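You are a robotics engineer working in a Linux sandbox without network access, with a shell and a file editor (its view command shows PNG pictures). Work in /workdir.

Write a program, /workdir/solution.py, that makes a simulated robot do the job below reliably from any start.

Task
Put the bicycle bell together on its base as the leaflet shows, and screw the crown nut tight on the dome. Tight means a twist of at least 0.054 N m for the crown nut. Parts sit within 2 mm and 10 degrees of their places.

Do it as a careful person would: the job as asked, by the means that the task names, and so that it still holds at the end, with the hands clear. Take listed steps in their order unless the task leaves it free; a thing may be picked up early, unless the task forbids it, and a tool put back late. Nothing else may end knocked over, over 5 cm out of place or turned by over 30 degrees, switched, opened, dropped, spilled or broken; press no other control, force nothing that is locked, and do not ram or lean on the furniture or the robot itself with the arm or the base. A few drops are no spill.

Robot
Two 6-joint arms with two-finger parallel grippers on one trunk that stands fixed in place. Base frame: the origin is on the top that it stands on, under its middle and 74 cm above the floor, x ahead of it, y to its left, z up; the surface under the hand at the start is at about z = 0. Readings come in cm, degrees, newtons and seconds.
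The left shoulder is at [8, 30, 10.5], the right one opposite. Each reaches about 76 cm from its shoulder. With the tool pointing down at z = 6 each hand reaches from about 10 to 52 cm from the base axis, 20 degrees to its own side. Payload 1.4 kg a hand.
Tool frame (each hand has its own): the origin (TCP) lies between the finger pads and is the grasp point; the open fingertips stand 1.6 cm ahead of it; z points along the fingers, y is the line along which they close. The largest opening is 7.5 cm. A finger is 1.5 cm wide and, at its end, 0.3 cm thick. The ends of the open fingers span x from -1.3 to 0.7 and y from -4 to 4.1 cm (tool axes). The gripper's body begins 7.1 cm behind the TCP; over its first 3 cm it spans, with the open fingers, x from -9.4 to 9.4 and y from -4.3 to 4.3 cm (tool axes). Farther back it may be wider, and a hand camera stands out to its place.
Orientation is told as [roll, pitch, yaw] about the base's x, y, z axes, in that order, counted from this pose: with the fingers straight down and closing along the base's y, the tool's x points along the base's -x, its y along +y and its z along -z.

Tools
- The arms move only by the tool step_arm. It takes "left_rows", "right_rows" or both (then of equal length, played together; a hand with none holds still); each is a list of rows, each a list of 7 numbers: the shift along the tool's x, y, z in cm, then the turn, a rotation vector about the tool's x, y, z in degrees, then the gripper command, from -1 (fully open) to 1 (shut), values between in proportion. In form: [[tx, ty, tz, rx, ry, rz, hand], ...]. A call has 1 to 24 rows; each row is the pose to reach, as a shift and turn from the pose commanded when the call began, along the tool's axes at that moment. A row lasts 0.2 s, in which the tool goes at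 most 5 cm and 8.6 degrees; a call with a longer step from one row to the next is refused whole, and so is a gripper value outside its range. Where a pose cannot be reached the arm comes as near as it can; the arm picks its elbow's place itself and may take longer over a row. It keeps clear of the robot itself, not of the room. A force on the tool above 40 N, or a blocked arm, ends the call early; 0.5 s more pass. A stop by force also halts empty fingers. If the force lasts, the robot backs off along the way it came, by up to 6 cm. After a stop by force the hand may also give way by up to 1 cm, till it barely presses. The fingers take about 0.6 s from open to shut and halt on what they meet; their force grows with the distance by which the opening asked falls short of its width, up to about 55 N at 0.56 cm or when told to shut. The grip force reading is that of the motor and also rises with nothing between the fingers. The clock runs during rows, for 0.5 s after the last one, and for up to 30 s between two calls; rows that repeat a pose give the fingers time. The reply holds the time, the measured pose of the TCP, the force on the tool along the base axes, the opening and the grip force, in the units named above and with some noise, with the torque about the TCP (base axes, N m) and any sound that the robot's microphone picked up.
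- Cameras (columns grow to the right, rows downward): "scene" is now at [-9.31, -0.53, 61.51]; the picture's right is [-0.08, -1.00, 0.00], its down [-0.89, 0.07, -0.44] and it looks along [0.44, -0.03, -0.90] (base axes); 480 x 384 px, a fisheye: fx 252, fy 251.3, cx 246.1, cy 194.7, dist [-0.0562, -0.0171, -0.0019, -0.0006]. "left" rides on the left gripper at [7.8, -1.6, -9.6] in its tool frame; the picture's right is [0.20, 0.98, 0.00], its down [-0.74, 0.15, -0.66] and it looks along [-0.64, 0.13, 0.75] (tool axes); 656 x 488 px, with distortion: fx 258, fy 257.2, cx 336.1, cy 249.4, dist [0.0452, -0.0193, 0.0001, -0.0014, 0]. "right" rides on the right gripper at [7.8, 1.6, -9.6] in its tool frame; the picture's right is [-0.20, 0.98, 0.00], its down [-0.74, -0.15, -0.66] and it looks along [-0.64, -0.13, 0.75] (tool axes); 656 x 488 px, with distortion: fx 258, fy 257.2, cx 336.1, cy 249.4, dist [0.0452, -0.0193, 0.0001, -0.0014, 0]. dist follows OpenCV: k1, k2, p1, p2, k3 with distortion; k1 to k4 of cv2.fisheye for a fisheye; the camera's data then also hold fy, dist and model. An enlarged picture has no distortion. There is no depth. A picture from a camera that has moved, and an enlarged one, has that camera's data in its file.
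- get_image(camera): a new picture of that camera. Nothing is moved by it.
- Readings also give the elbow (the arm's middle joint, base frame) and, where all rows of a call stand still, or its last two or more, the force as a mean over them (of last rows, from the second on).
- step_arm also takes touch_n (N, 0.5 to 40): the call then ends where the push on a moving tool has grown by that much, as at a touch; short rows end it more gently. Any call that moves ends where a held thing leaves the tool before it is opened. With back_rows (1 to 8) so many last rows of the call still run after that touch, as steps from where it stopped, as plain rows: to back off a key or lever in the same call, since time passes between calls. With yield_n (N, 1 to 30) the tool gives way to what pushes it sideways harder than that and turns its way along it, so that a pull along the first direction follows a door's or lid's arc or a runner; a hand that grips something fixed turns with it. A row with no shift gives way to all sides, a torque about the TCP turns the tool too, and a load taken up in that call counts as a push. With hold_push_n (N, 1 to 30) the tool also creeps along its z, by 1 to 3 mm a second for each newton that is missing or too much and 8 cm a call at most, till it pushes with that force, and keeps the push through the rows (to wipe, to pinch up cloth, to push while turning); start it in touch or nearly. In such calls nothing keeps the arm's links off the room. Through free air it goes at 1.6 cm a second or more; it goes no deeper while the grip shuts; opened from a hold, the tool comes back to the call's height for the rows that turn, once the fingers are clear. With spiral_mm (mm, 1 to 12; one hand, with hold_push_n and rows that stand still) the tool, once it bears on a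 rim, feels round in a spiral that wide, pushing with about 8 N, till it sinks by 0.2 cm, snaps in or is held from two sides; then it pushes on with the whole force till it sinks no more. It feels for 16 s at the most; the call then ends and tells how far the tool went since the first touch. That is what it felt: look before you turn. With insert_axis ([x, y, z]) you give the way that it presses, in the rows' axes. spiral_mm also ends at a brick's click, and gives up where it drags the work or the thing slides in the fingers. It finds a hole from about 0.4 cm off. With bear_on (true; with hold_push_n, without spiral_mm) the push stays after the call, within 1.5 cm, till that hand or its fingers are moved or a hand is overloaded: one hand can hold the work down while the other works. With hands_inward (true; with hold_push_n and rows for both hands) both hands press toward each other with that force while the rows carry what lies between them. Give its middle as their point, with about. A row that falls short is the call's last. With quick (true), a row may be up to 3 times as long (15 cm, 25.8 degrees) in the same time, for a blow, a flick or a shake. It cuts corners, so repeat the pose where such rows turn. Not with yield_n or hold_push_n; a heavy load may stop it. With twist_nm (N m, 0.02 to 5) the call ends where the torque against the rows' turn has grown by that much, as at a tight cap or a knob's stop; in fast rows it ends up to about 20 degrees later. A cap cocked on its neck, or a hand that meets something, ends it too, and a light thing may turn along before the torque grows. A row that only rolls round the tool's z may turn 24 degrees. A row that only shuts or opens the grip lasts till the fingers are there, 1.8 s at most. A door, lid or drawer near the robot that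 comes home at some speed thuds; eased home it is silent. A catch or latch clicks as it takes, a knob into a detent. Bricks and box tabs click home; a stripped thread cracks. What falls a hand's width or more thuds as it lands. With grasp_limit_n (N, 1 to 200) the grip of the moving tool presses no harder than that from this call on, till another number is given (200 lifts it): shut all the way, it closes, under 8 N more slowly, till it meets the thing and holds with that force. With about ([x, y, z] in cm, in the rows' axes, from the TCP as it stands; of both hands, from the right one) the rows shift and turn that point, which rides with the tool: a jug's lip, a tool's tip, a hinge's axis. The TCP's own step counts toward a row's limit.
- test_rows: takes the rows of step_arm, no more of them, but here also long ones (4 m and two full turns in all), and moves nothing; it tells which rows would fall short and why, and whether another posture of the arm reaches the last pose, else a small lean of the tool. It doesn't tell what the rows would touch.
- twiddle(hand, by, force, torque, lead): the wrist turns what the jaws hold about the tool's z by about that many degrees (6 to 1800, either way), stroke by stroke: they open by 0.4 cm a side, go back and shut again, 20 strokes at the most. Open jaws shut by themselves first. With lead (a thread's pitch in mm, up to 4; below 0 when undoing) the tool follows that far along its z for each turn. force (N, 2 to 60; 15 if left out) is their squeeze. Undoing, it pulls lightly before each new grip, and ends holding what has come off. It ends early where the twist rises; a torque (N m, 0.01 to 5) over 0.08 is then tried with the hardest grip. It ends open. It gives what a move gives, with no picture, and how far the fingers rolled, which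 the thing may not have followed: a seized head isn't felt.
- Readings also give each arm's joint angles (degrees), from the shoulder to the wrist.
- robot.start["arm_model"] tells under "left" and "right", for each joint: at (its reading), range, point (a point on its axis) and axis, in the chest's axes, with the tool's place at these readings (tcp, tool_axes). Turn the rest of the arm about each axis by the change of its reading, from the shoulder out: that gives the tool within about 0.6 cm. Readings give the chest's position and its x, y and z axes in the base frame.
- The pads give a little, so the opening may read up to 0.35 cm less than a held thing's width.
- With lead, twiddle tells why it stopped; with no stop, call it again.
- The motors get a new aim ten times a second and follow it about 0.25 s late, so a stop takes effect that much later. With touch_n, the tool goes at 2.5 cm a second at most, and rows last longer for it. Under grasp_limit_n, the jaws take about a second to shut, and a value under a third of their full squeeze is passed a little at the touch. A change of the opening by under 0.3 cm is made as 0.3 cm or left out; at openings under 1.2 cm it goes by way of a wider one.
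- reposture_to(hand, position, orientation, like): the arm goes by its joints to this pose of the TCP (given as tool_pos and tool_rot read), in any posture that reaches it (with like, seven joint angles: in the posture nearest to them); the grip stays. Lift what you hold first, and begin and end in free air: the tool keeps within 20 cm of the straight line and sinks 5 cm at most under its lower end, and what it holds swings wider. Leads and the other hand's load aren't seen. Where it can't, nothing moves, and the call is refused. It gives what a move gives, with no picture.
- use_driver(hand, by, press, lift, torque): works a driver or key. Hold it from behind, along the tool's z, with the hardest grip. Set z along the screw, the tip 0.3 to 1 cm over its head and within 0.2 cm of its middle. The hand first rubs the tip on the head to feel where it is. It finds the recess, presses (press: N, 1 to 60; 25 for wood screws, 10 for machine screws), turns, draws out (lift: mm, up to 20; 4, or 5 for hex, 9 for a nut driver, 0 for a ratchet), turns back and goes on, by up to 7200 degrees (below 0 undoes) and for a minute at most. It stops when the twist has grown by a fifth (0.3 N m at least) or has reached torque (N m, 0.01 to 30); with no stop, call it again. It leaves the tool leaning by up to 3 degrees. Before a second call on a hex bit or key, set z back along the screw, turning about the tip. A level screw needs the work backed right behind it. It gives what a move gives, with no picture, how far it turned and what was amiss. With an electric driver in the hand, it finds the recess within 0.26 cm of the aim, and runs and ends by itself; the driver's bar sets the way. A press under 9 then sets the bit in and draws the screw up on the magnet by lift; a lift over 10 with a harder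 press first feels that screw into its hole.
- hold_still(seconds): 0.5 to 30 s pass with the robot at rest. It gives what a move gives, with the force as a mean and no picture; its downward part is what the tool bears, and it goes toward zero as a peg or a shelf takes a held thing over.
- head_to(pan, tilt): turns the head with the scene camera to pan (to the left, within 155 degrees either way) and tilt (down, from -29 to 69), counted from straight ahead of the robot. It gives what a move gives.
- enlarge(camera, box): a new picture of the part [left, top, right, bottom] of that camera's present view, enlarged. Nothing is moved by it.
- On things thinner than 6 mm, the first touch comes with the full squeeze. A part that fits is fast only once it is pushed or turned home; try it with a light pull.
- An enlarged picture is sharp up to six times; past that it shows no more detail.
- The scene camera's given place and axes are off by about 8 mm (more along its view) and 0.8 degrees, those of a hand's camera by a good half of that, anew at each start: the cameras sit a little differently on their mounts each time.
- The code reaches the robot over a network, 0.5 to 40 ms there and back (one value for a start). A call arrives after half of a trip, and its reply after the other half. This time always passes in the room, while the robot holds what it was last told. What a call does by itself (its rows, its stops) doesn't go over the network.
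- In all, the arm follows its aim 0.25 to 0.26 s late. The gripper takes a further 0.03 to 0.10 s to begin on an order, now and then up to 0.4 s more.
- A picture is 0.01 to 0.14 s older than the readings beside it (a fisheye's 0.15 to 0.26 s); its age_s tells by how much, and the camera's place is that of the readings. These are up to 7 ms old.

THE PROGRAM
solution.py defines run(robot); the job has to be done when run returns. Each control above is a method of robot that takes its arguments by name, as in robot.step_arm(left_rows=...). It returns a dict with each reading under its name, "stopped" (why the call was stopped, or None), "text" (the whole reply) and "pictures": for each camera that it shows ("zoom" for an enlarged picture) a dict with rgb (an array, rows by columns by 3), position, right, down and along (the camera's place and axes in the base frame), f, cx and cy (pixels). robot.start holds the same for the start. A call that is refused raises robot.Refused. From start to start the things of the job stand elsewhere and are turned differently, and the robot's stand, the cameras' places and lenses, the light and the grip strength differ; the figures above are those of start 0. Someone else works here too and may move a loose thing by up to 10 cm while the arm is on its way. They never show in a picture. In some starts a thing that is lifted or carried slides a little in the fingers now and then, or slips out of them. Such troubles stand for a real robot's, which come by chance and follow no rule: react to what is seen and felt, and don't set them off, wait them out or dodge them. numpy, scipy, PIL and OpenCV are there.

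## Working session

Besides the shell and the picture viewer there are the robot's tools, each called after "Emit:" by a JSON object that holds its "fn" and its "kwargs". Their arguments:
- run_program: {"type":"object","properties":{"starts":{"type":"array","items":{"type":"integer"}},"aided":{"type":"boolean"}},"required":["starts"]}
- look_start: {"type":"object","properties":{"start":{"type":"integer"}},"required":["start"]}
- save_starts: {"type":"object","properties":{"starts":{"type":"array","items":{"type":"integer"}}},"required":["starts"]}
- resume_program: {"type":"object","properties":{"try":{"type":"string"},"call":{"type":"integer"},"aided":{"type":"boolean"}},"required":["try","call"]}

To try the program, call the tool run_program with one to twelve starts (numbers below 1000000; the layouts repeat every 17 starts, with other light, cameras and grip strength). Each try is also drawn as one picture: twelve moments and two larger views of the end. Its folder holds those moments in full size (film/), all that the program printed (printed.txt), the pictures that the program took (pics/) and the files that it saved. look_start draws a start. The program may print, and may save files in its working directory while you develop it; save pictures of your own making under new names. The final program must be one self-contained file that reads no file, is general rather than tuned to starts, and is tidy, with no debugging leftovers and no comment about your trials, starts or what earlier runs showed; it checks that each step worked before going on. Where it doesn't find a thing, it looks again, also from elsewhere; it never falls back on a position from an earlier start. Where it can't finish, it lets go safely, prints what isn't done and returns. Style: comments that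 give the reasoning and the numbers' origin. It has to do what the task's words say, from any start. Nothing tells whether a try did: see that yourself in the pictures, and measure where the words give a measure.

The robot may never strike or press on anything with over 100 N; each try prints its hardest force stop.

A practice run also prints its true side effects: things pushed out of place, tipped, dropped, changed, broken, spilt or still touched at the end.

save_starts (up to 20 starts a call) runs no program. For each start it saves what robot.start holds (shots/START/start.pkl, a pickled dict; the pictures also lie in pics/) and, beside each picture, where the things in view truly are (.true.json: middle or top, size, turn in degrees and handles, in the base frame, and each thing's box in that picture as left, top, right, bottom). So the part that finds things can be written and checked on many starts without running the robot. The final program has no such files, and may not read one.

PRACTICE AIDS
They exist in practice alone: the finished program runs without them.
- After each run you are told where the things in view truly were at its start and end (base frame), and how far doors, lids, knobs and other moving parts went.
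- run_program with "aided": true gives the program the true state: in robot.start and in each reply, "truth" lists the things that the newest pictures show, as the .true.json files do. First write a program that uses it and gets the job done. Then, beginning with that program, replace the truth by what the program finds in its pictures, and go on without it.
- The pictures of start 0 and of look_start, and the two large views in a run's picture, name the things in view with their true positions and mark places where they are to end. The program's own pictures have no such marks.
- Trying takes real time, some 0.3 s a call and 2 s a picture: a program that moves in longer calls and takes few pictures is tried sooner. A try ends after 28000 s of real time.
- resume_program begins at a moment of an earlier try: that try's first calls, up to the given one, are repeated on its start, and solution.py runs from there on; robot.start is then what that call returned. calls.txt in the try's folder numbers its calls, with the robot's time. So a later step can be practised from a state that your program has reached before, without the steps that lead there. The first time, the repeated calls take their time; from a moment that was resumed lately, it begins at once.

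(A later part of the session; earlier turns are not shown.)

```bash
cd /workdir && cat src/00*.py src/10_geom.py src/20_shapes.py src/25_parts.py 2>/dev/null
```

```text
from itertools import product

import cv2
import numpy as np
from scipy.ndimage import maximum_filter
from scipy.spatial import cKDTree
from scipy.spatial.transform import Rotation

# ----------------------------------------------------------------------------------------------
# Poses. Lengths are in cm and angles in degrees; a pose is a 4 x 4 matrix.
# ----------------------------------------------------------------------------------------------

UP = np.array([0.0, 0.0, 1.0])
FINGERS_DOWN = np.diag([-1.0, 1.0, -1.0])  # the tool's axes at roll = pitch = yaw = 0
inv = np.linalg.inv
norm = np.linalg.norm


def unit(v):
    return v / np.maximum(norm(v, axis=-1, keepdims=True), 1e-12)


def rotmat(vector):
    return cv2.Rodrigues(np.radians(np.array(vector, float)))[0]


def rotvec(matrix):
    return Rotation.from_matrix(matrix[:3, :3]).as_rotvec(degrees=True)


def pose(place=(0, 0, 0), turn=(0, 0, 0)):
    """A pose from a place and either a rotation vector or a rotation matrix."""
    T = np.eye(4)
    T[:3, :3] = turn if np.ndim(turn) == 2 else rotmat(turn)
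    T[:3, 3] = place
    return T


def level(x, y, z, yaw=0.0):
    return pose((x, y, z), (0, 0, yaw))


def apply(T, points):
    return np.asarray(points, float) @ T[:3, :3].T + T[:3, 3]


def shifted(T, shift):
    return pose(shift) @ T


def turned(T, pivot, turn):
    """The pose turned about a point; both the point and the turn are in its own axes."""
    return T @ pose(pivot, turn) @ pose(-np.asarray(pivot))


def offset(A, B):
    """The shift and turn that take pose A to pose B, in A's axes."""
    D = inv(A) @ B
    return np.r_[D[:3, 3], rotvec(D)]


def yaw_of(T):
    return np.degrees(np.arctan2(T[..., 1, 0] - T[..., 0, 1], T[..., 0, 0] + T[..., 1, 1]))


def bearing(vector):
    return np.degrees(np.arctan2(vector[1], vector[0]))


def tilt_of(T):
    return np.degrees(np.arccos(np.clip(T[2, 2], -1, 1)))


def wrap(angle, period=360.0):
    return (angle + period / 2) % period - period / 2


def hand_pose(place, yaw=0.0, pitch=0.0, roll=0.0):
    """A pose of the tool; at pitch below 0 the fingers point away from the camera's side."""
    return pose(place, Rotation.from_euler("xyz", (roll, pitch, yaw), degrees=True).as_matrix() @ FINGERS_DOWN)


def thinned(points, spacing):
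    """One point from each cube of that size: the highest."""
    points = points[np.argsort(-points[:, 2])]
    cubes = np.floor(points / spacing).astype(np.int64) @ np.array([1, 1 << 20, 1 << 40])
    return points[np.unique(cubes, return_index=True)[1]]


# ----------------------------------------------------------------------------------------------
# Solids: meshes that know which of their edges show in a picture.
# ----------------------------------------------------------------------------------------------

class Solid:
    """Triangles, which hide what lies behind them, and edges with the normals of their two faces."""

    FIELDS = ("triangles", "ends", "normals", "sharp")

    def __init__(self, triangles, ends, normals, sharp):
        self.triangles, self.ends, self.normals, self.sharp = triangles, ends, normals, sharp

    def __add__(self, other):
        return Solid(*(np.concatenate([getattr(self, k), getattr(other, k)]) for k in self.FIELDS))

    def at(self, T):
        return Solid(apply(T, self.triangles), apply(T, self.ends), self.normals @ T[:3, :3].T, self.sharp)

    def middle(self):
        return (self.triangles.min((0, 1)) + self.triangles.max((0, 1))) / 2

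    def size(self):
        return np.ptp(self.triangles, axis=(0, 1)).max()

    def dots(self, spacing):
        """Points all over the surface, about that far apart."""
        sides = norm(self.triangles - np.roll(self.triangles, 1, 1), axis=2).max(1)
        splits, dots = np.ceil(sides / spacing + 1e-6).astype(int), []
        for n in np.unique(splits):
            shares = np.array([(i, j, n - i - j) for i in range(n + 1) for j in range(n + 1 - i)]) / n
            dots.append((shares @ self.triangles[splits == n]).reshape(-1, 3))
        return thinned(np.concatenate(dots), spacing)

    def mute(self):
        """The same solid as a mere screen, whose own edges aren't looked for."""
        return Solid(self.triangles, self.ends[:0], self.normals[:0], self.sharp[:0])


def loft(rings, hollow=False, crease=33.0):
    """A skin over rings of points (anticlockwise, from the bottom up); capped unless it closes on itself.

    Faces that meet at more than `crease` degrees make a sharp edge; other edges show only as outline.
    """
    rings = np.array(rings, float)
    if hollow:
        rings = np.concatenate([rings, rings[:1]])
    else:
        middles = np.broadcast_to(rings.mean(1, keepdims=True), rings.shape)
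        rings = np.concatenate([middles[:1], rings, middles[-1:]])
    beside = np.roll(rings, -1, 1)
    a, b, c, d = rings[:-1], beside[:-1], beside[1:], rings[1:]
    faces = unit(np.cross(c - a, d - b))
    triangles = np.concatenate([np.stack(t, 2).reshape(-1, 3, 3) for t in ((a, b, c), (a, c, d))])
    ends = np.concatenate([np.stack(e, 2).reshape(-1, 2, 3) for e in ((a, b), (a, d))])
    normals = np.concatenate([np.stack([faces, np.roll(faces, 1, k)], 2).reshape(-1, 2, 3) for k in (0, 1)])
    bend = (normals[:, 0] * normals[:, 1]).sum(1)
    keep = (norm(ends[:, 0] - ends[:, 1], axis=1) > 1e-6) & (bend < 1 - 1e-9)
    return Solid(triangles, ends[keep], normals[keep], bend[keep] < np.cos(np.radians(crease)))


def circle(radius, centre=(0, 0), n=24, span=None):
    t = np.radians(np.linspace(*span, n) if span else np.arange(n) * 360.0 / n)
    return np.c_[np.cos(t), np.sin(t)] * radius + centre


def at_height(outline, z):
    return np.c_[outline, np.full(len(outline), z)]


def prism(outline, bottom, top):
    return loft([at_height(outline, bottom), at_height(outline, top)])


def lathe(profile, centre=(0, 0), n=24, **how):
    """A turned solid; the profile lists (radius, height)."""
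    return loft([at_height(circle(r, centre, n), z) for r, z in profile], **how)


def pin(centre, radius, bottom, top, chamfer):
    return lathe([(radius, bottom), (radius, top - chamfer), (radius - chamfer, top)], centre, 20)


def capsule(start, end, radius):
    """The outline of a bar with round ends whose centres lie on the x axis."""
    return np.r_[circle(radius, (end, 0), 11, (-90, 90)), circle(radius, (start, 0), 11, (90, 270))]


def rounded_box(low, high, radius):
    rings = []
    for slope in (-90, -60, -30, -0.01, 0.01, 30, 60, 90):
        r = max(radius * np.cos(np.radians(slope)), 1e-3)
        z = (high[2] - radius if slope > 0 else low[2] + radius) + radius * np.sin(np.radians(slope))
        x0, y0, x1, y1 = low[0] + radius, low[1] + radius, high[0] - radius, high[1] - radius
        corners = enumerate([(x1, y1), (x0, y1), (x0, y0), (x1, y0)])
        rings.append(at_height(np.concatenate([circle(r, c, 4, (90 * k, 90 * k + 90)) for k, c in corners]), z))
    return loft(rings, crease=60.0)


def marking(outline, z, side=1.0):
    """A closed line on a level face, such as a hole's rim; side -1 puts it on an underside."""
    points = at_height(outline, z)
    normals = np.broadcast_to(UP * side, (len(points), 2, 3))
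    ends = np.stack([points, np.roll(points, -1, 0)], 1)
    return Solid(np.zeros((0, 3, 3)), ends, normals, np.ones(len(points), bool))


def cog(count, root, tip, foot, crest, phase=0.0, pitch=None):
    """The outline of `count` teeth, `foot` wide at the root radius and `crest` wide at the tip radius."""
    tooth = np.array([(root, -foot / 2), (tip, -crest / 2), (tip, crest / 2), (root, foot / 2)])
    angles = phase + (pitch or 360.0 / count) * np.arange(count)
    return np.concatenate([tooth @ rotmat((0, 0, a))[:2, :2].T for a in angles])


# ----------------------------------------------------------------------------------------------
# The bell. Sizes were measured from close-ups of the parts. The base's frame has its origin where
# the post meets the cup's floor, x away from the lever's gap and z up; a part's frame has its origin
# on its underside.
# ----------------------------------------------------------------------------------------------

LEVER_PIN, GEAR_PIN, SPRING_PIN = np.array([(-1.3, 0.0), (0.3, -1.38), (1.3, 1.4)])
LEVER_HOOK = np.array([0.1, 1.0])  # the lever's own pin for the spring, from its hub
SPRING_EYE, LINK_EYE, RING_PIN, ROTOR_DECK = 1.266, 1.0565, 1.6, 1.3  # holes and pins from their part's middle
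PIN_TOP, HOOK_TOP, SHOULDER, POST_TOP = 0.94, 0.75, 2.35, 3.2
BOARD_TOP, TABLE_TOP = -6.3, -7.2
BOARD_HALF = np.array([10.0, 16.5])
PEGS = [(-6.2, -8.5, 0.4, 0.8), (-6.2, -13.5, 0.4, 0.8), (-2.05, 8.5, 0.25, 0.8), (0.05, 8.5, 0.25, 0.8),
        (-1.0, 13.5, 0.35, 0.6), (6.5, 13.5, 0.35, 0.8), (4.7, 13.5, 0.3, 0.8), (4.3, 8.0, 0.25, 1.1),
        (6.9, 8.0, 0.25, 1.1), (-6.2, 11.0, 0.45, 1.1)]  # x, y, radius, height

# Sections of a finger: z in the tool's axes, x of its slanting back, and how far its inner and outer
# faces lie outside half the opening. Its front is straight, at x = FRONT.
FINGER = np.array([(-7.1, -8.1, 0.4, 3.2), (-3.0, -4.65, 0.2, 1.53), (-1.1, -2.97, 0.074, 0.761),
                   (1.45, -0.76, 0.0, 0.318), (1.6, -0.44, 0.0, 0.263)])
FRONT, TIP = 0.57, 1.6


def base_solid():
    arc = (-148.0, 158.0)  # the rim leaves a gap for the lever
    section = ((2.575, -0.2), (2.575, 0.35), (2.7, 0.35), (2.7, -0.2))
    solid = loft(np.stack([at_height(circle(r, n=42, span=arc), z) for r, z in section], 1))
    solid += prism(np.r_[circle(2.575, n=42, span=arc), circle(2.7, n=8, span=(arc[1], arc[0] + 360))], -0.2, 0)
    solid += lathe([(0.25, 0), (0.25, SHOULDER)], n=20) + pin((0, 0), 0.195, SHOULDER, POST_TOP, 0.07)
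    solid += pin(LEVER_PIN, 0.18, 0, PIN_TOP, 0.07) + pin(GEAR_PIN, 0.18, 0, PIN_TOP, 0.07)
    solid += lathe([(0.3, 0), (0.3, 0.255)], SPRING_PIN, 20) + pin(SPRING_PIN, 0.125, 0.255, HOOK_TOP, 0.055)
    solid += rounded_box((-3.8, -4.8, -6.17), (3.8, 4.8, -3.6), 0.2)
    for y in (-3.6, 3.6):
        solid += rounded_box((-1.4, y - 0.6, -4.0), (1.4, y + 0.6, -0.6), 0.2)
    bar = lathe([(0.99, -5.6), (1.11, -5.48), (1.11, 5.48), (0.99, 5.6)], n=32)
    return solid + bar.at(pose((0, 0, -2.0), (90, 0, 0)))


def lever_solid():
    t = 0.256
    solid = prism(np.array([(-2.3, -0.404), (-0.1, -0.404), (-0.1, 0.404), (-2.3, 0.404)]), 0, t)
    solid += rounded_box((-3.1, -0.7, 0), (-2.19, 0.7, 1.0), 0.2) + lathe([(0.556, 0), (0.556, t + 0.001)])
    solid += lathe([(0.195, t), (0.397, t), (0.397, 0.563), (0.195, 0.563)], hollow=True)
    solid += prism(capsule(0, norm(LEVER_HOOK), 0.303), 0, t).at(level(0, 0, 0, bearing(LEVER_HOOK)))
    solid += pin(LEVER_HOOK, 0.125, t, HOOK_TOP, 0.055)
    return solid + prism(np.r_[[(0, 0)], cog(5, 1.58, 1.7, 0.15, 0.06, -57.3, 7.6)[1:-1]], 0, t)


def spring_solid():
    solid = lathe([(0.288, -0.811), (0.288, 0.811)], n=16).at(pose((0, 0, 0.287), (0, 90, 0)))
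    for x in (-SPRING_EYE, SPRING_EYE):
        solid += lathe([(0.186, 0), (0.344, 0), (0.344, 0.087), (0.186, 0.087)], (x, 0), hollow=True)
    return solid


def gear_solid():
    wheel = prism(cog(26, 0.858, 0.98, 0.132, 0.061), 0.28, 0.6) + marking(circle(0.198), 0.6)
    return wheel + lathe([(0.5, 0), (0.5, 0.28)]).mute()


def link_solid():
    solid = prism(capsule(-LINK_EYE, LINK_EYE, 0.384), 0, 0.325)
    for x in (-LINK_EYE, LINK_EYE):
        solid += marking(circle(0.198, (x, 0)), 0.325)
    return solid


def rotor_solid():
    solid = prism(capsule(-RING_PIN, RING_PIN, 0.554), 0.995, ROTOR_DECK) + marking(circle(0.267), ROTOR_DECK)
    for x in (-RING_PIN, RING_PIN):
        solid += pin((x, 0), 0.165, ROTOR_DECK, 1.896, 0.074)
    return solid + lathe([(0.5, 0), (0.5, 0.995)]).mute()


def ring_solid():
    profile = [(0.296, 0), (0.608, 0), (0.65, 0.042), (0.65, 0.315), (0.608, 0.357), (0.296, 0.357),
               (0.243, 0.304), (0.243, 0.053)]
    return lathe(profile, n=32, hollow=True)


def dome_solid():
    slope = np.radians(np.linspace(0, 86, 12))
    cap = zip(2.9 * np.cos(slope) ** 0.604, 0.88 + 1.257 * np.sin(slope) ** 1.03)
    return lathe([(2.9, 0), *cap], n=40) + marking(circle(0.221), 2.139)


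def nut_solid():
    return lathe([(0.67, 0), (0.71, 0.04), (0.71, 0.937), (0.647, 1.0)], n=32)


def board_solid():
    """The board in the base's frame, with the pegs on which the kit's parts are laid out."""
    solid = prism(BOARD_HALF * np.array([(1, 1), (-1, 1), (-1, -1), (1, -1)]), TABLE_TOP, BOARD_TOP)
    for x, y, radius, top in PEGS:
        solid += lathe([(radius, BOARD_TOP), (radius, BOARD_TOP + top)], (x, y), 10).mute()
    return solid


def fingers(width, reach=-3.0):
    """Both fingers in the tool's axes. Only edges that come nearer the tips than `reach` are known closely."""
    solids = []
    for side in (1, -1):
        rings = [(np.array([(FRONT, width / 2 + inner, z), (FRONT, width / 2 + outer, z), (back, width / 2 + outer, z),
                            (back, width / 2 + inner, z)]) * (1, side, 1))[::side] for z, back, inner, outer in FINGER]
        finger = loft(rings, crease=100.0)
        known = finger.ends[:, :, 2].max(1) > reach
        solids.append(Solid(finger.triangles, finger.ends[known], finger.normals[known], finger.sharp[known]))
    return solids[0] + solids[1]


BASE, BOARD = base_solid(), board_solid()


class Part:
    """A part, and the ways to hold it and to put it in.

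    spins: how many turns about its z leave it looking the same.
    holds: (point between the pads, yaw of the hand, width, rolls of the hand) in the part's frame.
    depths: how far the fingertips may pass that point, the best one first.
    holes: where its holes lie. rise: how far above its seat it meets the pins' tops.
    drop: how far above its seat it is let go, so that the fingertips stay off what lies below.
    """

    def __init__(self, name, solid, spins, holds, depths, holes, rise, drop):
        self.name, self.solid, self.rise, self.drop = name, solid, rise, drop
        self.holes = at_height(np.array(holes, float), 0.0)
        self.spins = np.array([level(0, 0, 0, 360.0 * k / spins) for k in range(spins)])
        self.dots = solid.dots(0.1 if solid.size() < 5 else 0.25)
        self.grips, self.widths, self.flaws = [], [], []
        for rank, (point, yaw, width, rolls) in enumerate(holds):
            for roll, depth, pitch in product(rolls, depths, range(-180, 180, 5)):
                # The flat end of a finger has its middle 0.06 from the TCP.
                self.grips.append(hand_pose(point, yaw, pitch, roll) @ pose((-0.06, 0, depth - TIP)))
                self.widths.append(width)
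                self.flaws.append(0.1 * rank + 0.02 * abs(roll) + 2.0 * (depths[0] - depth))
        self.grips, self.widths, self.flaws = np.array(self.grips), np.array(self.widths), np.array(self.flaws)

    def nearest_spin(self, T, like):
        """The pose that looks like T and is turned the least from `like`."""
        options = T @ self.spins
        return options[np.einsum("nij,ij->n", options[:, :3, :3], like[:3, :3]).argmax()]


def kit():
    """The parts in the leaflet's order."""
    centre, rolls = [(0, 0)], (0, 6, -6, 11, -11)
    return [
        Part("thumb lever", lever_solid(), 1, [((-2.645, 0, 0.5), yaw, 1.4, [0]) for yaw in (0, 180)],
             (0.38, 0.2), centre, PIN_TOP, 0.08),
        Part("lever spring", spring_solid(), 2, [((x, 0, 0.3), 0, 0.58, rolls) for x in (0, 0.3, -0.3, 0.6, -0.6)],
             (0.18, 0.12), [(-SPRING_EYE, 0), (SPRING_EYE, 0)], HOOK_TOP - 0.255, 0.08),
        Part("double gear", gear_solid(), 26, [((0, 0, 0.45), 0, 1.8, [0])], (0.2, 0.12), centre, PIN_TOP, 0.12),
        Part("keeper link", link_solid(), 2,
             [((0, 0, 0.16), 90, 2.88, [0])] + [((x, 0, 0.16), 0, 0.77, [0]) for x in (0.9, -0.9)], (0.2, 0.12),
             [(-LINK_EYE, 0), (LINK_EYE, 0)], PIN_TOP - 0.6, 0.12),
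        Part("rotor arm", rotor_solid(), 2, [((0, 0, 1.15), 0, 1.11, [0]), ((0, 0, 1.15), 90, 4.31, [0])],
             (0.3, 0.15), centre, POST_TOP, 0.2),
        *[Part(name, ring_solid(), 24, [((0, 0, 0.18), 0, 1.3, [0])], (0.22, 0.12), centre, 0.6, 0.15)
          for name in ("first striker ring", "second striker ring")],
        Part("bell dome", dome_solid(), 24, [((0, 0, 0.55), 0, 5.8, [0])], (0.38, 0.25), centre, POST_TOP - SHOULDER, 0.1),
        Part("crown nut", nut_solid(), 24, [((0, 0, 0.55), 0, 1.42, [0])], (0.38, 0.25), centre, 0.77, 0.5),
    ]
```

```bash
cd /workdir && cat src/30_vision.py src/40_arm.py
```

```text
# ----------------------------------------------------------------------------------------------
# Pictures, and fitting solids to the edges in them.
# ----------------------------------------------------------------------------------------------

def camera_pose(data):
    axes = np.stack([data["right"], data["down"], data["along"]], 1)
    return pose(data["position"], Rotation.from_matrix(axes).as_matrix())


def box_around(lens, camera, point, span):
    """The box in a camera's own, distorted view that covers `span` cm to each side of the point, or None."""
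    seen = apply(inv(camera), point)
    if seen[2] < 0.3 * norm(seen):
        return None
    K = np.array([[lens["f"], 0, lens["cx"]], [0, lens.get("fy", lens["f"]), lens["cy"]], [0, 0, 1.0]])
    project = cv2.fisheye.projectPoints if lens.get("model") == "fisheye" else cv2.projectPoints
    middle = project(seen[None, None], np.zeros(3), np.zeros(3), K, np.array(lens["dist"], float))[0].ravel()
    size = np.array(lens["rgb"].shape[1::-1])
    if (middle < 10).any() or (middle > size - 10).any():
        return None
    # Pictures are sharp up to six times, so a smaller box would show nothing more.
    half = np.clip(span * lens["f"] / seen[2] * size / size[1], size / 12, size / 2)
    middle = np.clip(middle, half, size - half)
    return [int(v) for v in np.r_[middle - half, middle + half]]


class Picture:
    """An enlarged picture, which has no distortion; `camera` is the best guess of its camera's pose."""

    def __init__(self, data, camera):
        self.rgb = np.asarray(data["rgb"], np.float32)
        self.height, self.width = self.rgb.shape[:2]
        self.f = np.array([data["f"], data.get("fy", data["f"])], float)
        self.centre = np.array([data["cx"], data["cy"]], float)
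        self.camera = camera
        self.maps = {}

    def pixels(self, points):
        return self.project(apply(inv(self.camera), points))

    def ground(self, pixels, height):
        """Where the pixels' rays meet the level plane at that height."""
        rays = self.rays(pixels) @ self.camera[:3, :3].T
        return self.camera[:3, 3] + rays * (height - self.camera[2, 3]) / np.minimum(rays[..., 2:], -1e-3)

    def project(self, points):
        return points[..., :2] / np.maximum(points[..., 2:], 1e-3) * self.f + self.centre

    def rays(self, pixels):
        flat = (np.asarray(pixels, float) - self.centre) / self.f
        return np.concatenate([flat, np.ones_like(flat[..., :1])], -1)

    def inside(self, pixels, margin=0):
        return ((pixels >= margin) & (pixels <= np.array([self.width, self.height]) - 1 - margin)).all(-1)

    def read(self, pixels, image=None):
        grid = pixels.reshape(len(pixels), -1, 2).astype(np.float32)
        image = self.rgb if image is None else image
        values = cv2.remap(image, grid, None, cv2.INTER_LINEAR, borderMode=cv2.BORDER_REPLICATE)
        return values.reshape(pixels.shape[:-1] + image.shape[2:])


def hidden(points, triangles, slack=0.03):
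    """Which points lie behind one of the triangles, as seen from the origin."""
    normal = np.cross(triangles[:, 1] - triangles[:, 0], triangles[:, 2] - triangles[:, 0])
    reach = (normal * triangles[:, 0]).sum(1)
    facing = (reach < -1e-9) & (triangles[:, :, 2].min(1) > 0.1)
    triangles, normal, reach = triangles[facing], normal[facing], reach[facing]
    corners = (triangles[..., :2] / triangles[..., 2:]).astype(np.float32)
    flat = (points[:, :2] / points[:, 2:]).astype(np.float32)
    low, high = corners.min(1), corners.max(1)
    u, v = flat[:, :1], flat[:, 1:]
    i, j = np.nonzero((u >= low[:, 0]) & (u <= high[:, 0]) & (v >= low[:, 1]) & (v <= high[:, 1]))
    a = corners[j] - flat[i, None]
    b = np.roll(a, -1, 1)
    within = (a[..., 0] * b[..., 1] - a[..., 1] * b[..., 0] <= 0).all(1)
    i, j = i[within], j[within]
    behind = ((points[i] * normal[j]).sum(1) - reach[j]) / norm(normal[j], axis=1) < -slack / 3
    behind &= (1 - reach[j] / np.minimum((points[i] * normal[j]).sum(1), -1e-12)) * points[i, 2] > slack
    result = np.zeros(len(points), bool)
    result[i[behind]] = True
    return result


def visible_edges(picture, solid, T, screens=None, count=400):
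    """About `count` points on the edges that show: their edge, share along it, place, and normal in the picture."""
    view = inv(picture.camera)
    T = view @ T
    ends = apply(T, solid.ends)
    facing = np.einsum("ekj,ej->ek", solid.normals @ T[:3, :3].T, ends.mean(1)) < 0
    shows = np.where(solid.sharp, facing.any(1), facing[:, 0] != facing[:, 1]) & (ends[:, :, 2].min(1) > 1)
    pixels = picture.project(ends)
    shows &= (pixels.max(1) > 0).all(1) & (pixels.min(1) < (picture.width, picture.height)).all(1)
    edges = np.nonzero(shows)[0]
    run = pixels[edges, 1] - pixels[edges, 0]
    length = norm(run, axis=1)
    total = np.cumsum(np.minimum(length, 2 * picture.width))
    if not len(edges) or total[-1] < 8:
        return np.zeros(0, int), np.zeros(0), np.zeros((0, 3)), np.zeros((0, 2))
    step = max(2.0, total[-1] / (1.5 * count))
    marks = np.arange(step / 2, total[-1], step)
    k = np.searchsorted(total, marks)
    share = 1 - (total[k] - marks) / np.diff(total, prepend=0)[k]
    edges = edges[k]
    points = solid.ends[edges, 0] * (1 - share[:, None]) + solid.ends[edges, 1] * share[:, None]
    seen = apply(T, points)
    triangles = apply(T, solid.triangles)
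    if screens is not None:
        triangles = np.concatenate([triangles, apply(view, screens.triangles)])
    good = picture.inside(picture.project(seen), 3) & ~hidden(seen, triangles)
    across = unit(run[k][:, ::-1] * (1, -1))
    return edges[good], share[good], points[good], across[good]


def edge_candidates(picture, pixels, across, reach, blur):
    """For each pixel, the three clearest edges within `reach` along its normal: distances and weights."""
    pad = int(3 * blur + 2)
    steps = np.arange(-reach - pad, reach + pad + 1.0)
    along = across[:, ::-1] * (1, -1)
    grid = (pixels[:, None, None] + steps[None, :, None, None] * across[:, None, None]
            + np.arange(-2.0, 2.1)[None, None, :, None] * along[:, None, None] * min(blur, 1.0))
    profile = picture.read(grid).mean(2)
    k = np.arange(-pad + 1, pad)
    bell = np.exp(-0.5 * (k / blur) ** 2)
    slope = cv2.filter2D(profile, -1, (k * bell / np.abs(k * bell).sum() * 2)[None].astype(np.float32))
    shade = cv2.filter2D(profile, -1, (bell / bell.sum())[None].astype(np.float32)).mean(2) + 25.0
    power = norm(slope, axis=2)
    left, middle, right = power[:, pad - 1:-pad - 1], power[:, pad:-pad], power[:, pad + 1:-pad + 1]
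    contrast = np.where((middle > left) & (middle >= right), middle / shade[:, pad:-pad], 0)
    place = steps[pad:-pad] + 0.5 * (left - right) / np.minimum(left - 2 * middle + right, -1e-6)
    best = np.argsort(-contrast, 1)[:, :3]
    contrast, place = np.take_along_axis(contrast, best, 1), np.take_along_axis(place, best, 1)
    # Grain makes steps of up to about 4 % of the brightness; an edge of 25 % is as sure as any.
    weight = np.clip((contrast - 0.04) / 0.21, 0, 1) * np.minimum(1, 2.5 * contrast / np.maximum(contrast[:, :1], 1e-6))
    return np.where(weight > 0, place, 1e3), weight


def match(distance, weight, moved, width):
    """Takes the likeliest candidate of each edge point; gives its distance and a weight that drops outliers."""
    gap = distance - moved[:, None]
    merit = weight / (1 + (gap / width) ** 2) ** 2
    best = merit.argmax(1)[:, None]
    return np.take_along_axis(gap, best, 1)[:, 0], np.take_along_axis(merit, best, 1)[:, 0]


def pixel_rates(picture, T, points, across):
    """How far each edge point moves along its normal per cm of shift and degree of turn in the solid's axes."""
    T = inv(picture.camera) @ T
    seen = apply(T, points)
    pull = across * picture.f / seen[:, 2:]
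    pull = np.c_[pull, -(pull * seen[:, :2]).sum(1) / seen[:, 2]] @ T[:3, :3]
    return np.c_[pull, np.radians(np.cross(points, pull))]


class Fit:
    """A fitted pose, the share of the solid's visible edges that the picture bears out, and their number."""

    def __init__(self, T, support=0.0, count=0, covariance=None):
        self.T, self.support, self.count, self.covariance = T, support, count, covariance


def refine(pictures, solid, T, doubt, screens=None, prior=None, reaches=(10, 5, 3), count=400):
    """Fits a pose to the pictures' edges. `doubt` says how far it may lie from `prior`, along and about its axes."""
    prior = T if prior is None else prior
    stiffness = np.diag(np.asarray(doubt, float) ** -2.0)
    for reach in reaches:
        views = []
        for picture in pictures:
            _, _, points, across = visible_edges(picture, solid, T, screens, count)
            if len(points) >= 12:
                pixels = picture.pixels(apply(T, points))
                found = edge_candidates(picture, pixels, across, reach, 1.0 if reach < 6 else 1.5)
                views.append((picture, points, across, pixels, *found))
        if not views:
            return Fit(T)
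        for width in np.geomspace(reach * 0.6, max(reach * 0.25, 1.0), 6):
            H, pull, borne = stiffness.copy(), stiffness @ offset(T, prior), []
            for picture, points, across, pixels, distance, weight in views:
                moved = ((picture.pixels(apply(T, points)) - pixels) * across).sum(1)
                gap, merit = match(distance, weight, moved, width)
                J = pixel_rates(picture, T, points, across)
                # Neighbouring edge points err alike, so all of them count as some 60 measurements of 0.5 px.
                W = merit * min(1.0, 60.0 / len(points)) / 0.5 ** 2
                H, pull = H + (J.T * W) @ J, pull + (J.T * W) @ gap
                borne.append(match(distance, np.sqrt(weight), moved, 2.0)[1])
            step = np.linalg.solve(H, pull)
            T = T @ pose(step[:3], step[3:])
    borne = np.concatenate(borne)
    return Fit(T, borne.mean(), len(borne), inv(H))


def edge_maps(picture, shrink):
    """For eight directions, how clearly an edge with that normal passes each pixel of the shrunken picture."""
    if shrink not in picture.maps:
        small = cv2.resize(picture.rgb, None, fx=1 / shrink, fy=1 / shrink, interpolation=cv2.INTER_AREA)
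        tones = np.log(cv2.GaussianBlur(small, (0, 0), 0.7) + 25.0)
        du, dv = (cv2.Sobel(tones, -1, *d, scale=0.25) for d in ((1, 0), (0, 1)))
        power = (du * du + dv * dv).sum(2) + 1e-9
        clear = np.clip((np.sqrt(power) - 0.04) / 0.2, 0, 1)
        maps = []
        for angle in np.arange(8) * np.pi / 8:
            share = ((du * np.cos(angle) + dv * np.sin(angle)) ** 2).sum(2) / power
            response = (clear * share ** 4).astype(np.float32)
            # Less the surroundings' mean, so that a patch full of edges doesn't match everything.
            maps.append(cv2.GaussianBlur(response, (0, 0), 0.8) - 0.7 * cv2.blur(response, (13, 13)))
        picture.maps[shrink] = maps
    return picture.maps[shrink]


def sweep(picture, solid, T, shifts, screens, shrink):
    """How well the solid's edges, moved by each of the shifts, meet the picture's; and how many edge points show."""
    _, _, points, across = visible_edges(picture, solid, T, screens, 200)
    if len(points) < 12:
        return np.zeros(shifts.shape[:-1]), 0
    middle = apply(T, solid.middle())
    moves = (picture.pixels(middle + shifts) - picture.pixels(middle)) / shrink
    r = int(min(np.abs(moves).max(), picture.width / shrink)) + 2
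    maps = [np.pad(m, r + 1) for m in edge_maps(picture, shrink)]
    cells = np.round((picture.pixels(apply(T, points)) + 0.5) / shrink - 0.5).astype(int) + 1
    bins = np.round(np.arctan2(across[:, 1], across[:, 0]) * 8 / np.pi).astype(int) % 8
    score = sum(maps[k][v:v + 2 * r + 1, u:u + 2 * r + 1] for (u, v), k in zip(cells, bins)) / len(points)
    return picture.read(moves + r, score), len(points)


def search(pictures, solid, guesses, spans, doubt, screens=None, tries=4):
    """Fits near each guess, which may be off by up to the two or three vectors in `spans`. The best fit comes first."""
    middle, starts = apply(guesses[0], solid.middle()), []
    scales = np.array([picture.f[0] / max(norm(middle - picture.camera[:3, 3]), 1.0) for picture in pictures])
    shrinks = np.clip(scales * solid.size() / 70, 1, 4).astype(int)
    step = (shrinks / scales).min()
    marks = [np.linspace(-1, 1, 2 * int(norm(span) / step) + 3) for span in spans]
    shares = np.stack(np.meshgrid(*marks, indexing="ij"), -1)
    shifts = shares @ np.array(spans, float)
    for T in guesses:
        scores, counts = zip(*(sweep(p, solid, T, shifts, screens, shrink) for p, shrink in zip(pictures, shrinks)))
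        score = np.average(scores, 0, np.sqrt(counts) + 1e-6) * (1 - 0.1 * (shares ** 2).sum(-1))
        peaks = score >= maximum_filter(score, 5)
        starts += [(score[peaks][k], shifted(T, shifts[peaks][k])) for k in np.argsort(-score[peaks])[:tries]]
    starts.sort(key=lambda start: -start[0])
    reaches = (2 + 2 * shrinks.max(), 4, 3)
    return sorted((refine(pictures, solid, T, doubt, screens, reaches=reaches, count=250) for _, T in starts[:tries]),
                  key=lambda fit: -fit.support)


def flat(radius):
    """Spans for a search along the ground."""
    return np.eye(3)[:2] * radius


# ----------------------------------------------------------------------------------------------
# The arms: their kinematics, what their readings get wrong, and their moves.
# ----------------------------------------------------------------------------------------------

class Trouble(Exception):
    """A step didn't work out."""


class Chain:
    """An arm's joints as robot.start gives them. Its methods work on many poses at once."""

    def __init__(self, start, side):
        model, chest = start["arm_model"][side], pose(start["chest position"], np.transpose(start["chest axes"]))
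        used = norm(model["axis"], axis=1) > 0.5
        self.rest, self.limits = np.array(model["at"])[used], np.array(model["range"])[used]
        self.points = apply(chest, np.array(model["point"])[used])
        self.axes = unit(np.array(model["axis"])[used] @ chest[:3, :3].T)
        self.tool = chest @ pose(model["tcp"], Rotation.from_matrix(np.transpose(model["tool_axes"])).as_matrix())
        self.crosses = np.cross(np.eye(3), self.axes[:, None])

    def forward(self, angles):
        """The tool's poses, and a point on each joint's axis and that axis."""
        turns = np.radians(np.atleast_2d(angles) - self.rest)[..., None, None]
        spins = np.eye(3) + np.sin(turns) * self.crosses + (1 - np.cos(turns)) * (self.crosses @ self.crosses)
        T, points, axes = np.tile(np.eye(4), (len(turns), 1, 1)), [], []
        for spin, point, axis in zip(spins.swapaxes(0, 1), self.points, self.axes):
            points.append(T[:, :3, :3] @ point + T[:, :3, 3])
            axes.append(T[:, :3, :3] @ axis)
            T[:, :3, :3] = T[:, :3, :3] @ spin
            T[:, :3, 3] = points[-1] - T[:, :3, :3] @ point
        return T @ self.tool, np.stack(points, 1), np.stack(axes, 1)

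    def inverse(self, poses):
        """Joint angles in the posture of the start, by Newton's method; NaN where there are none."""
        poses = np.reshape(poses, (-1, 4, 4))
        angles = np.tile(self.rest, (len(poses), 1))
        # The first and the last joint are nearly upright, so they start out from the bearing and the yaw.
        swing = np.degrees(np.arctan2(*(poses[:, :2, 3] - self.points[0, :2]).T[::-1]))
        angles[:, 0] += swing
        angles[:, -1] += wrap(swing - yaw_of(poses @ inv(self.tool)))
        busy = np.arange(len(poses))
        for _ in range(25):
            T, points, axes = self.forward(angles[busy])
            turn = Rotation.from_matrix(poses[busy, :3, :3] @ T[:, :3, :3].swapaxes(1, 2)).as_rotvec()
            miss = np.c_[poses[busy, :3, 3] - T[:, :3, 3], 10 * turn]
            J = np.concatenate([np.cross(axes, T[:, None, :3, 3] - points), 10 * axes], 2)
            step = np.linalg.solve(J @ J.swapaxes(1, 2) + 1e-3 * np.eye(6), J @ miss[..., None])[..., 0]
            angles[busy] += np.degrees(step * 0.4 / np.maximum(np.abs(step).max(1, keepdims=True), 0.4))
            busy = busy[norm(miss, axis=1) > 1e-2]
            if not len(busy):
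                break
        angles[busy] = np.nan
        return self.rest + wrap(angles - self.rest)

    def leeway(self, angles):
        """The degrees that the tightest joint has left."""
        return np.nan_to_num(np.minimum(angles - self.limits[:, 0], self.limits[:, 1] - angles).min(-1), nan=-99)


class Arm:
    """One arm. Poses given to it and told by it are true ones, unless they are called readings or aims.

    The readings' errors are learnt by a Kalman filter from every sight of the bell's base. Its state
    holds an offset for each joint, a shift and turn of the whole arm, one of the hand, and the play
    of the joints, which is forgotten as the arm moves. With their spreads as below, that tells the
    hand's place to about 0.5 mm and 0.15 degrees.
    """

    SPREAD = np.array([0.5, 0.5, 0.7, 3.0, 1.5, 2.0, 2.0, 1.5, 0.3, 0.8, 0.6, 2.0,
                       0.1, 0.1, 0.2, 0.4, 0.4, 0.4, 0.06, 0.06, 0.04, 0.15, 0.15, 0.15])
    PLAY = slice(18, 24)

    def __init__(self, robot, side):
        self.robot, self.side, self.chain = robot, side, Chain(robot.start, side)
        self.state, self.covariance = np.zeros(24), np.diag(self.SPREAD ** 2)
        self.lens = robot.start["pictures"][side]
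        self.angles = None
        self.read(robot.start)
        self.aim, self.opening = self.reading, 7.5
        self.mount = inv(self.reading) @ camera_pose(self.lens)

    def read(self, reply):
        turn = Rotation.from_euler("xyz", reply[self.side + "_tool_rot"], degrees=True).as_matrix()
        self.reading = pose(reply[self.side + "_tool_pos"], turn @ FINGERS_DOWN)
        self.width, self.force = reply[self.side + "_gripper_width"], np.array(reply[self.side + "_ft_force"])
        before, self.angles = self.angles, self.chain.inverse(self.reading)[0]
        if before is not None:
            kept = np.ones(24)
            kept[self.PLAY] = np.exp(-norm(self.angles - before) / 8.0)
            self.state *= kept
            self.covariance = self.covariance * np.outer(kept, kept) + np.diag(self.SPREAD ** 2 * (1 - kept ** 2))

    def ends(self, state):
        """The errors of the whole arm and of the hand, as poses."""
        shoulder = self.chain.points[0]
        return (pose(shoulder + state[6:9] + state[18:21], state[9:12]) @ pose(-shoulder),
                pose(state[12:15], state[15:18] + state[21:24]))

    def poses_at(self, angles, state=None):
        state = self.state if state is None else state
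        whole, hand = self.ends(state)
        return whole @ self.chain.forward(angles + state[:6])[0] @ hand

    def angles_for(self, poses):
        whole, hand = self.ends(self.state)
        return self.chain.inverse(inv(whole) @ np.array(poses) @ inv(hand)) - self.state[:6]

    @property
    def tool(self):
        return self.poses_at(self.angles)[0]

    def learn(self, bell, fit):
        """Takes in that the base, whose pose is `bell`, seemed to be at fit.T."""
        seen = inv(self.tool) @ fit.T
        for _ in range(2):
            def miss(state):
                return offset(bell, self.poses_at(self.angles, state)[0] @ seen)
            H = np.stack([miss(self.state + step) - miss(self.state) for step in np.eye(24) * 0.01], 1) / 0.01
            gain = self.covariance @ H.T @ inv(H @ self.covariance @ H.T + 2 * fit.covariance)
            self.state = self.state - gain @ miss(self.state)
            self.covariance = self.covariance - gain @ H @ self.covariance

    def look(self, point, span):
        """An enlarged picture around the point, or None if that is out of view."""
        camera = self.tool @ self.mount
        box = box_around(self.lens, camera, point, span)
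        if box is None:
            return None
        return Picture(self.robot.enlarge(camera=self.side, box=box)["pictures"]["zoom"], camera)

    def play(self, aims, opening=None, **options):
        """Sends the motors through the aims, one a row. Tells whether all rows were played."""
        self.opening = self.opening if opening is None else opening
        grip = float(np.clip(1 - self.opening / 3.75, -1, 1))
        for first in range(0, len(aims), 24):
            rows = [[*map(float, offset(self.aim, aim)), grip] for aim in aims[first:first + 24]]
            reply = self.robot.step_arm(**{self.side + "_rows": rows}, **options)
            self.read(reply)
            self.aim = aims[first + len(rows) - 1]
            if reply["stopped"] or "out of reach" in reply["text"]:
                self.aim = self.reading
                return False
        return True

    def follow(self, corners, pace=3.0, rest=1, **options):
        """Goes straight, in joint angles, from corner to corner, by about `pace` cm a row at the most."""
        aims, here = [], self.chain.inverse(self.aim)[0]
        for corner in corners:
            fine = self.chain.forward(np.linspace(here, corner, 9))[0]
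            steps = np.array([offset(a, b) for a, b in zip(fine, fine[1:])])
            # A row may go 5 cm and 8.6 degrees; 2 degrees count as 1 cm.
            rows = int(8 * max(norm(steps[:, :3], axis=1).max(), norm(steps[:, 3:], axis=1).max() / 2) / pace) + 1
            aims += list(self.chain.forward(np.linspace(here, corner, rows + 1)[1:])[0])
            here = corner
        return self.play(aims + aims[-1:] * rest, **options)

    def move(self, T, pace=2.0, **options):
        """A short move to a true pose, straight in the room."""
        aim = self.chain.forward(self.angles_for(T))[0][0]
        if np.isnan(aim).any():
            raise Trouble(f"the {self.side} hand can't reach {np.round(T[:3, 3], 1)}")
        return self.glide(aim, pace, **options)

    def glide(self, aim, pace=2.0, **options):
        way = offset(self.aim, aim)
        rows = int(max(norm(way[:3]), norm(way[3:]) / 2) / pace) + 1
        aims = [self.aim @ pose(way[:3] * k / rows, way[3:] * k / rows) for k in range(1, rows + 1)]
        return self.play(aims + [aim], **options)

    def nudge(self, shift, turn=(0, 0, 0), pivot=None, **options):
        """Moves the aim by so much, along and about the room's axes.

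        The hand's lag behind its aim is kept, as friction needs it, but no more of it than makes about
        5 N: the arm gives 1 mm for 2 N downward and for 0.7 N sideways.
        """
        tool, lag = self.tool, self.aim[:3, 3] - self.reading[:3, 3]
        shift = shift + np.clip(lag, (-0.6, -0.6, -0.25), (0.6, 0.6, 1.5)) - lag
        pivot = tool[:3, 3] if pivot is None else pivot
        return self.glide(self.aim @ inv(tool) @ pose(pivot + shift, turn) @ pose(-pivot) @ tool, **options)

    def settle(self, T, point, tolerance=0.03, tries=6):
        """Corrects the aim until the tool's `point` is where pose T has it: friction leaves it about 1 mm off."""
        for attempt in range(tries):
            here = apply(self.tool, point)
            miss, turn = apply(T, point) - here, rotvec(T[:3, :3] @ self.tool[:3, :3].T)
            if norm(miss) < tolerance and norm(turn) < 0.6:
                return True
            self.nudge(miss * (1.0 if attempt == 0 else 0.7), turn * (norm(turn) > 0.4), here)
        return False

    def open_to(self, opening):
        self.play([self.aim] * 3, min(opening, 7.5))

    def grasp(self, force):
        self.play([self.aim] * 3, 0.0, grasp_limit_n=force)
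```

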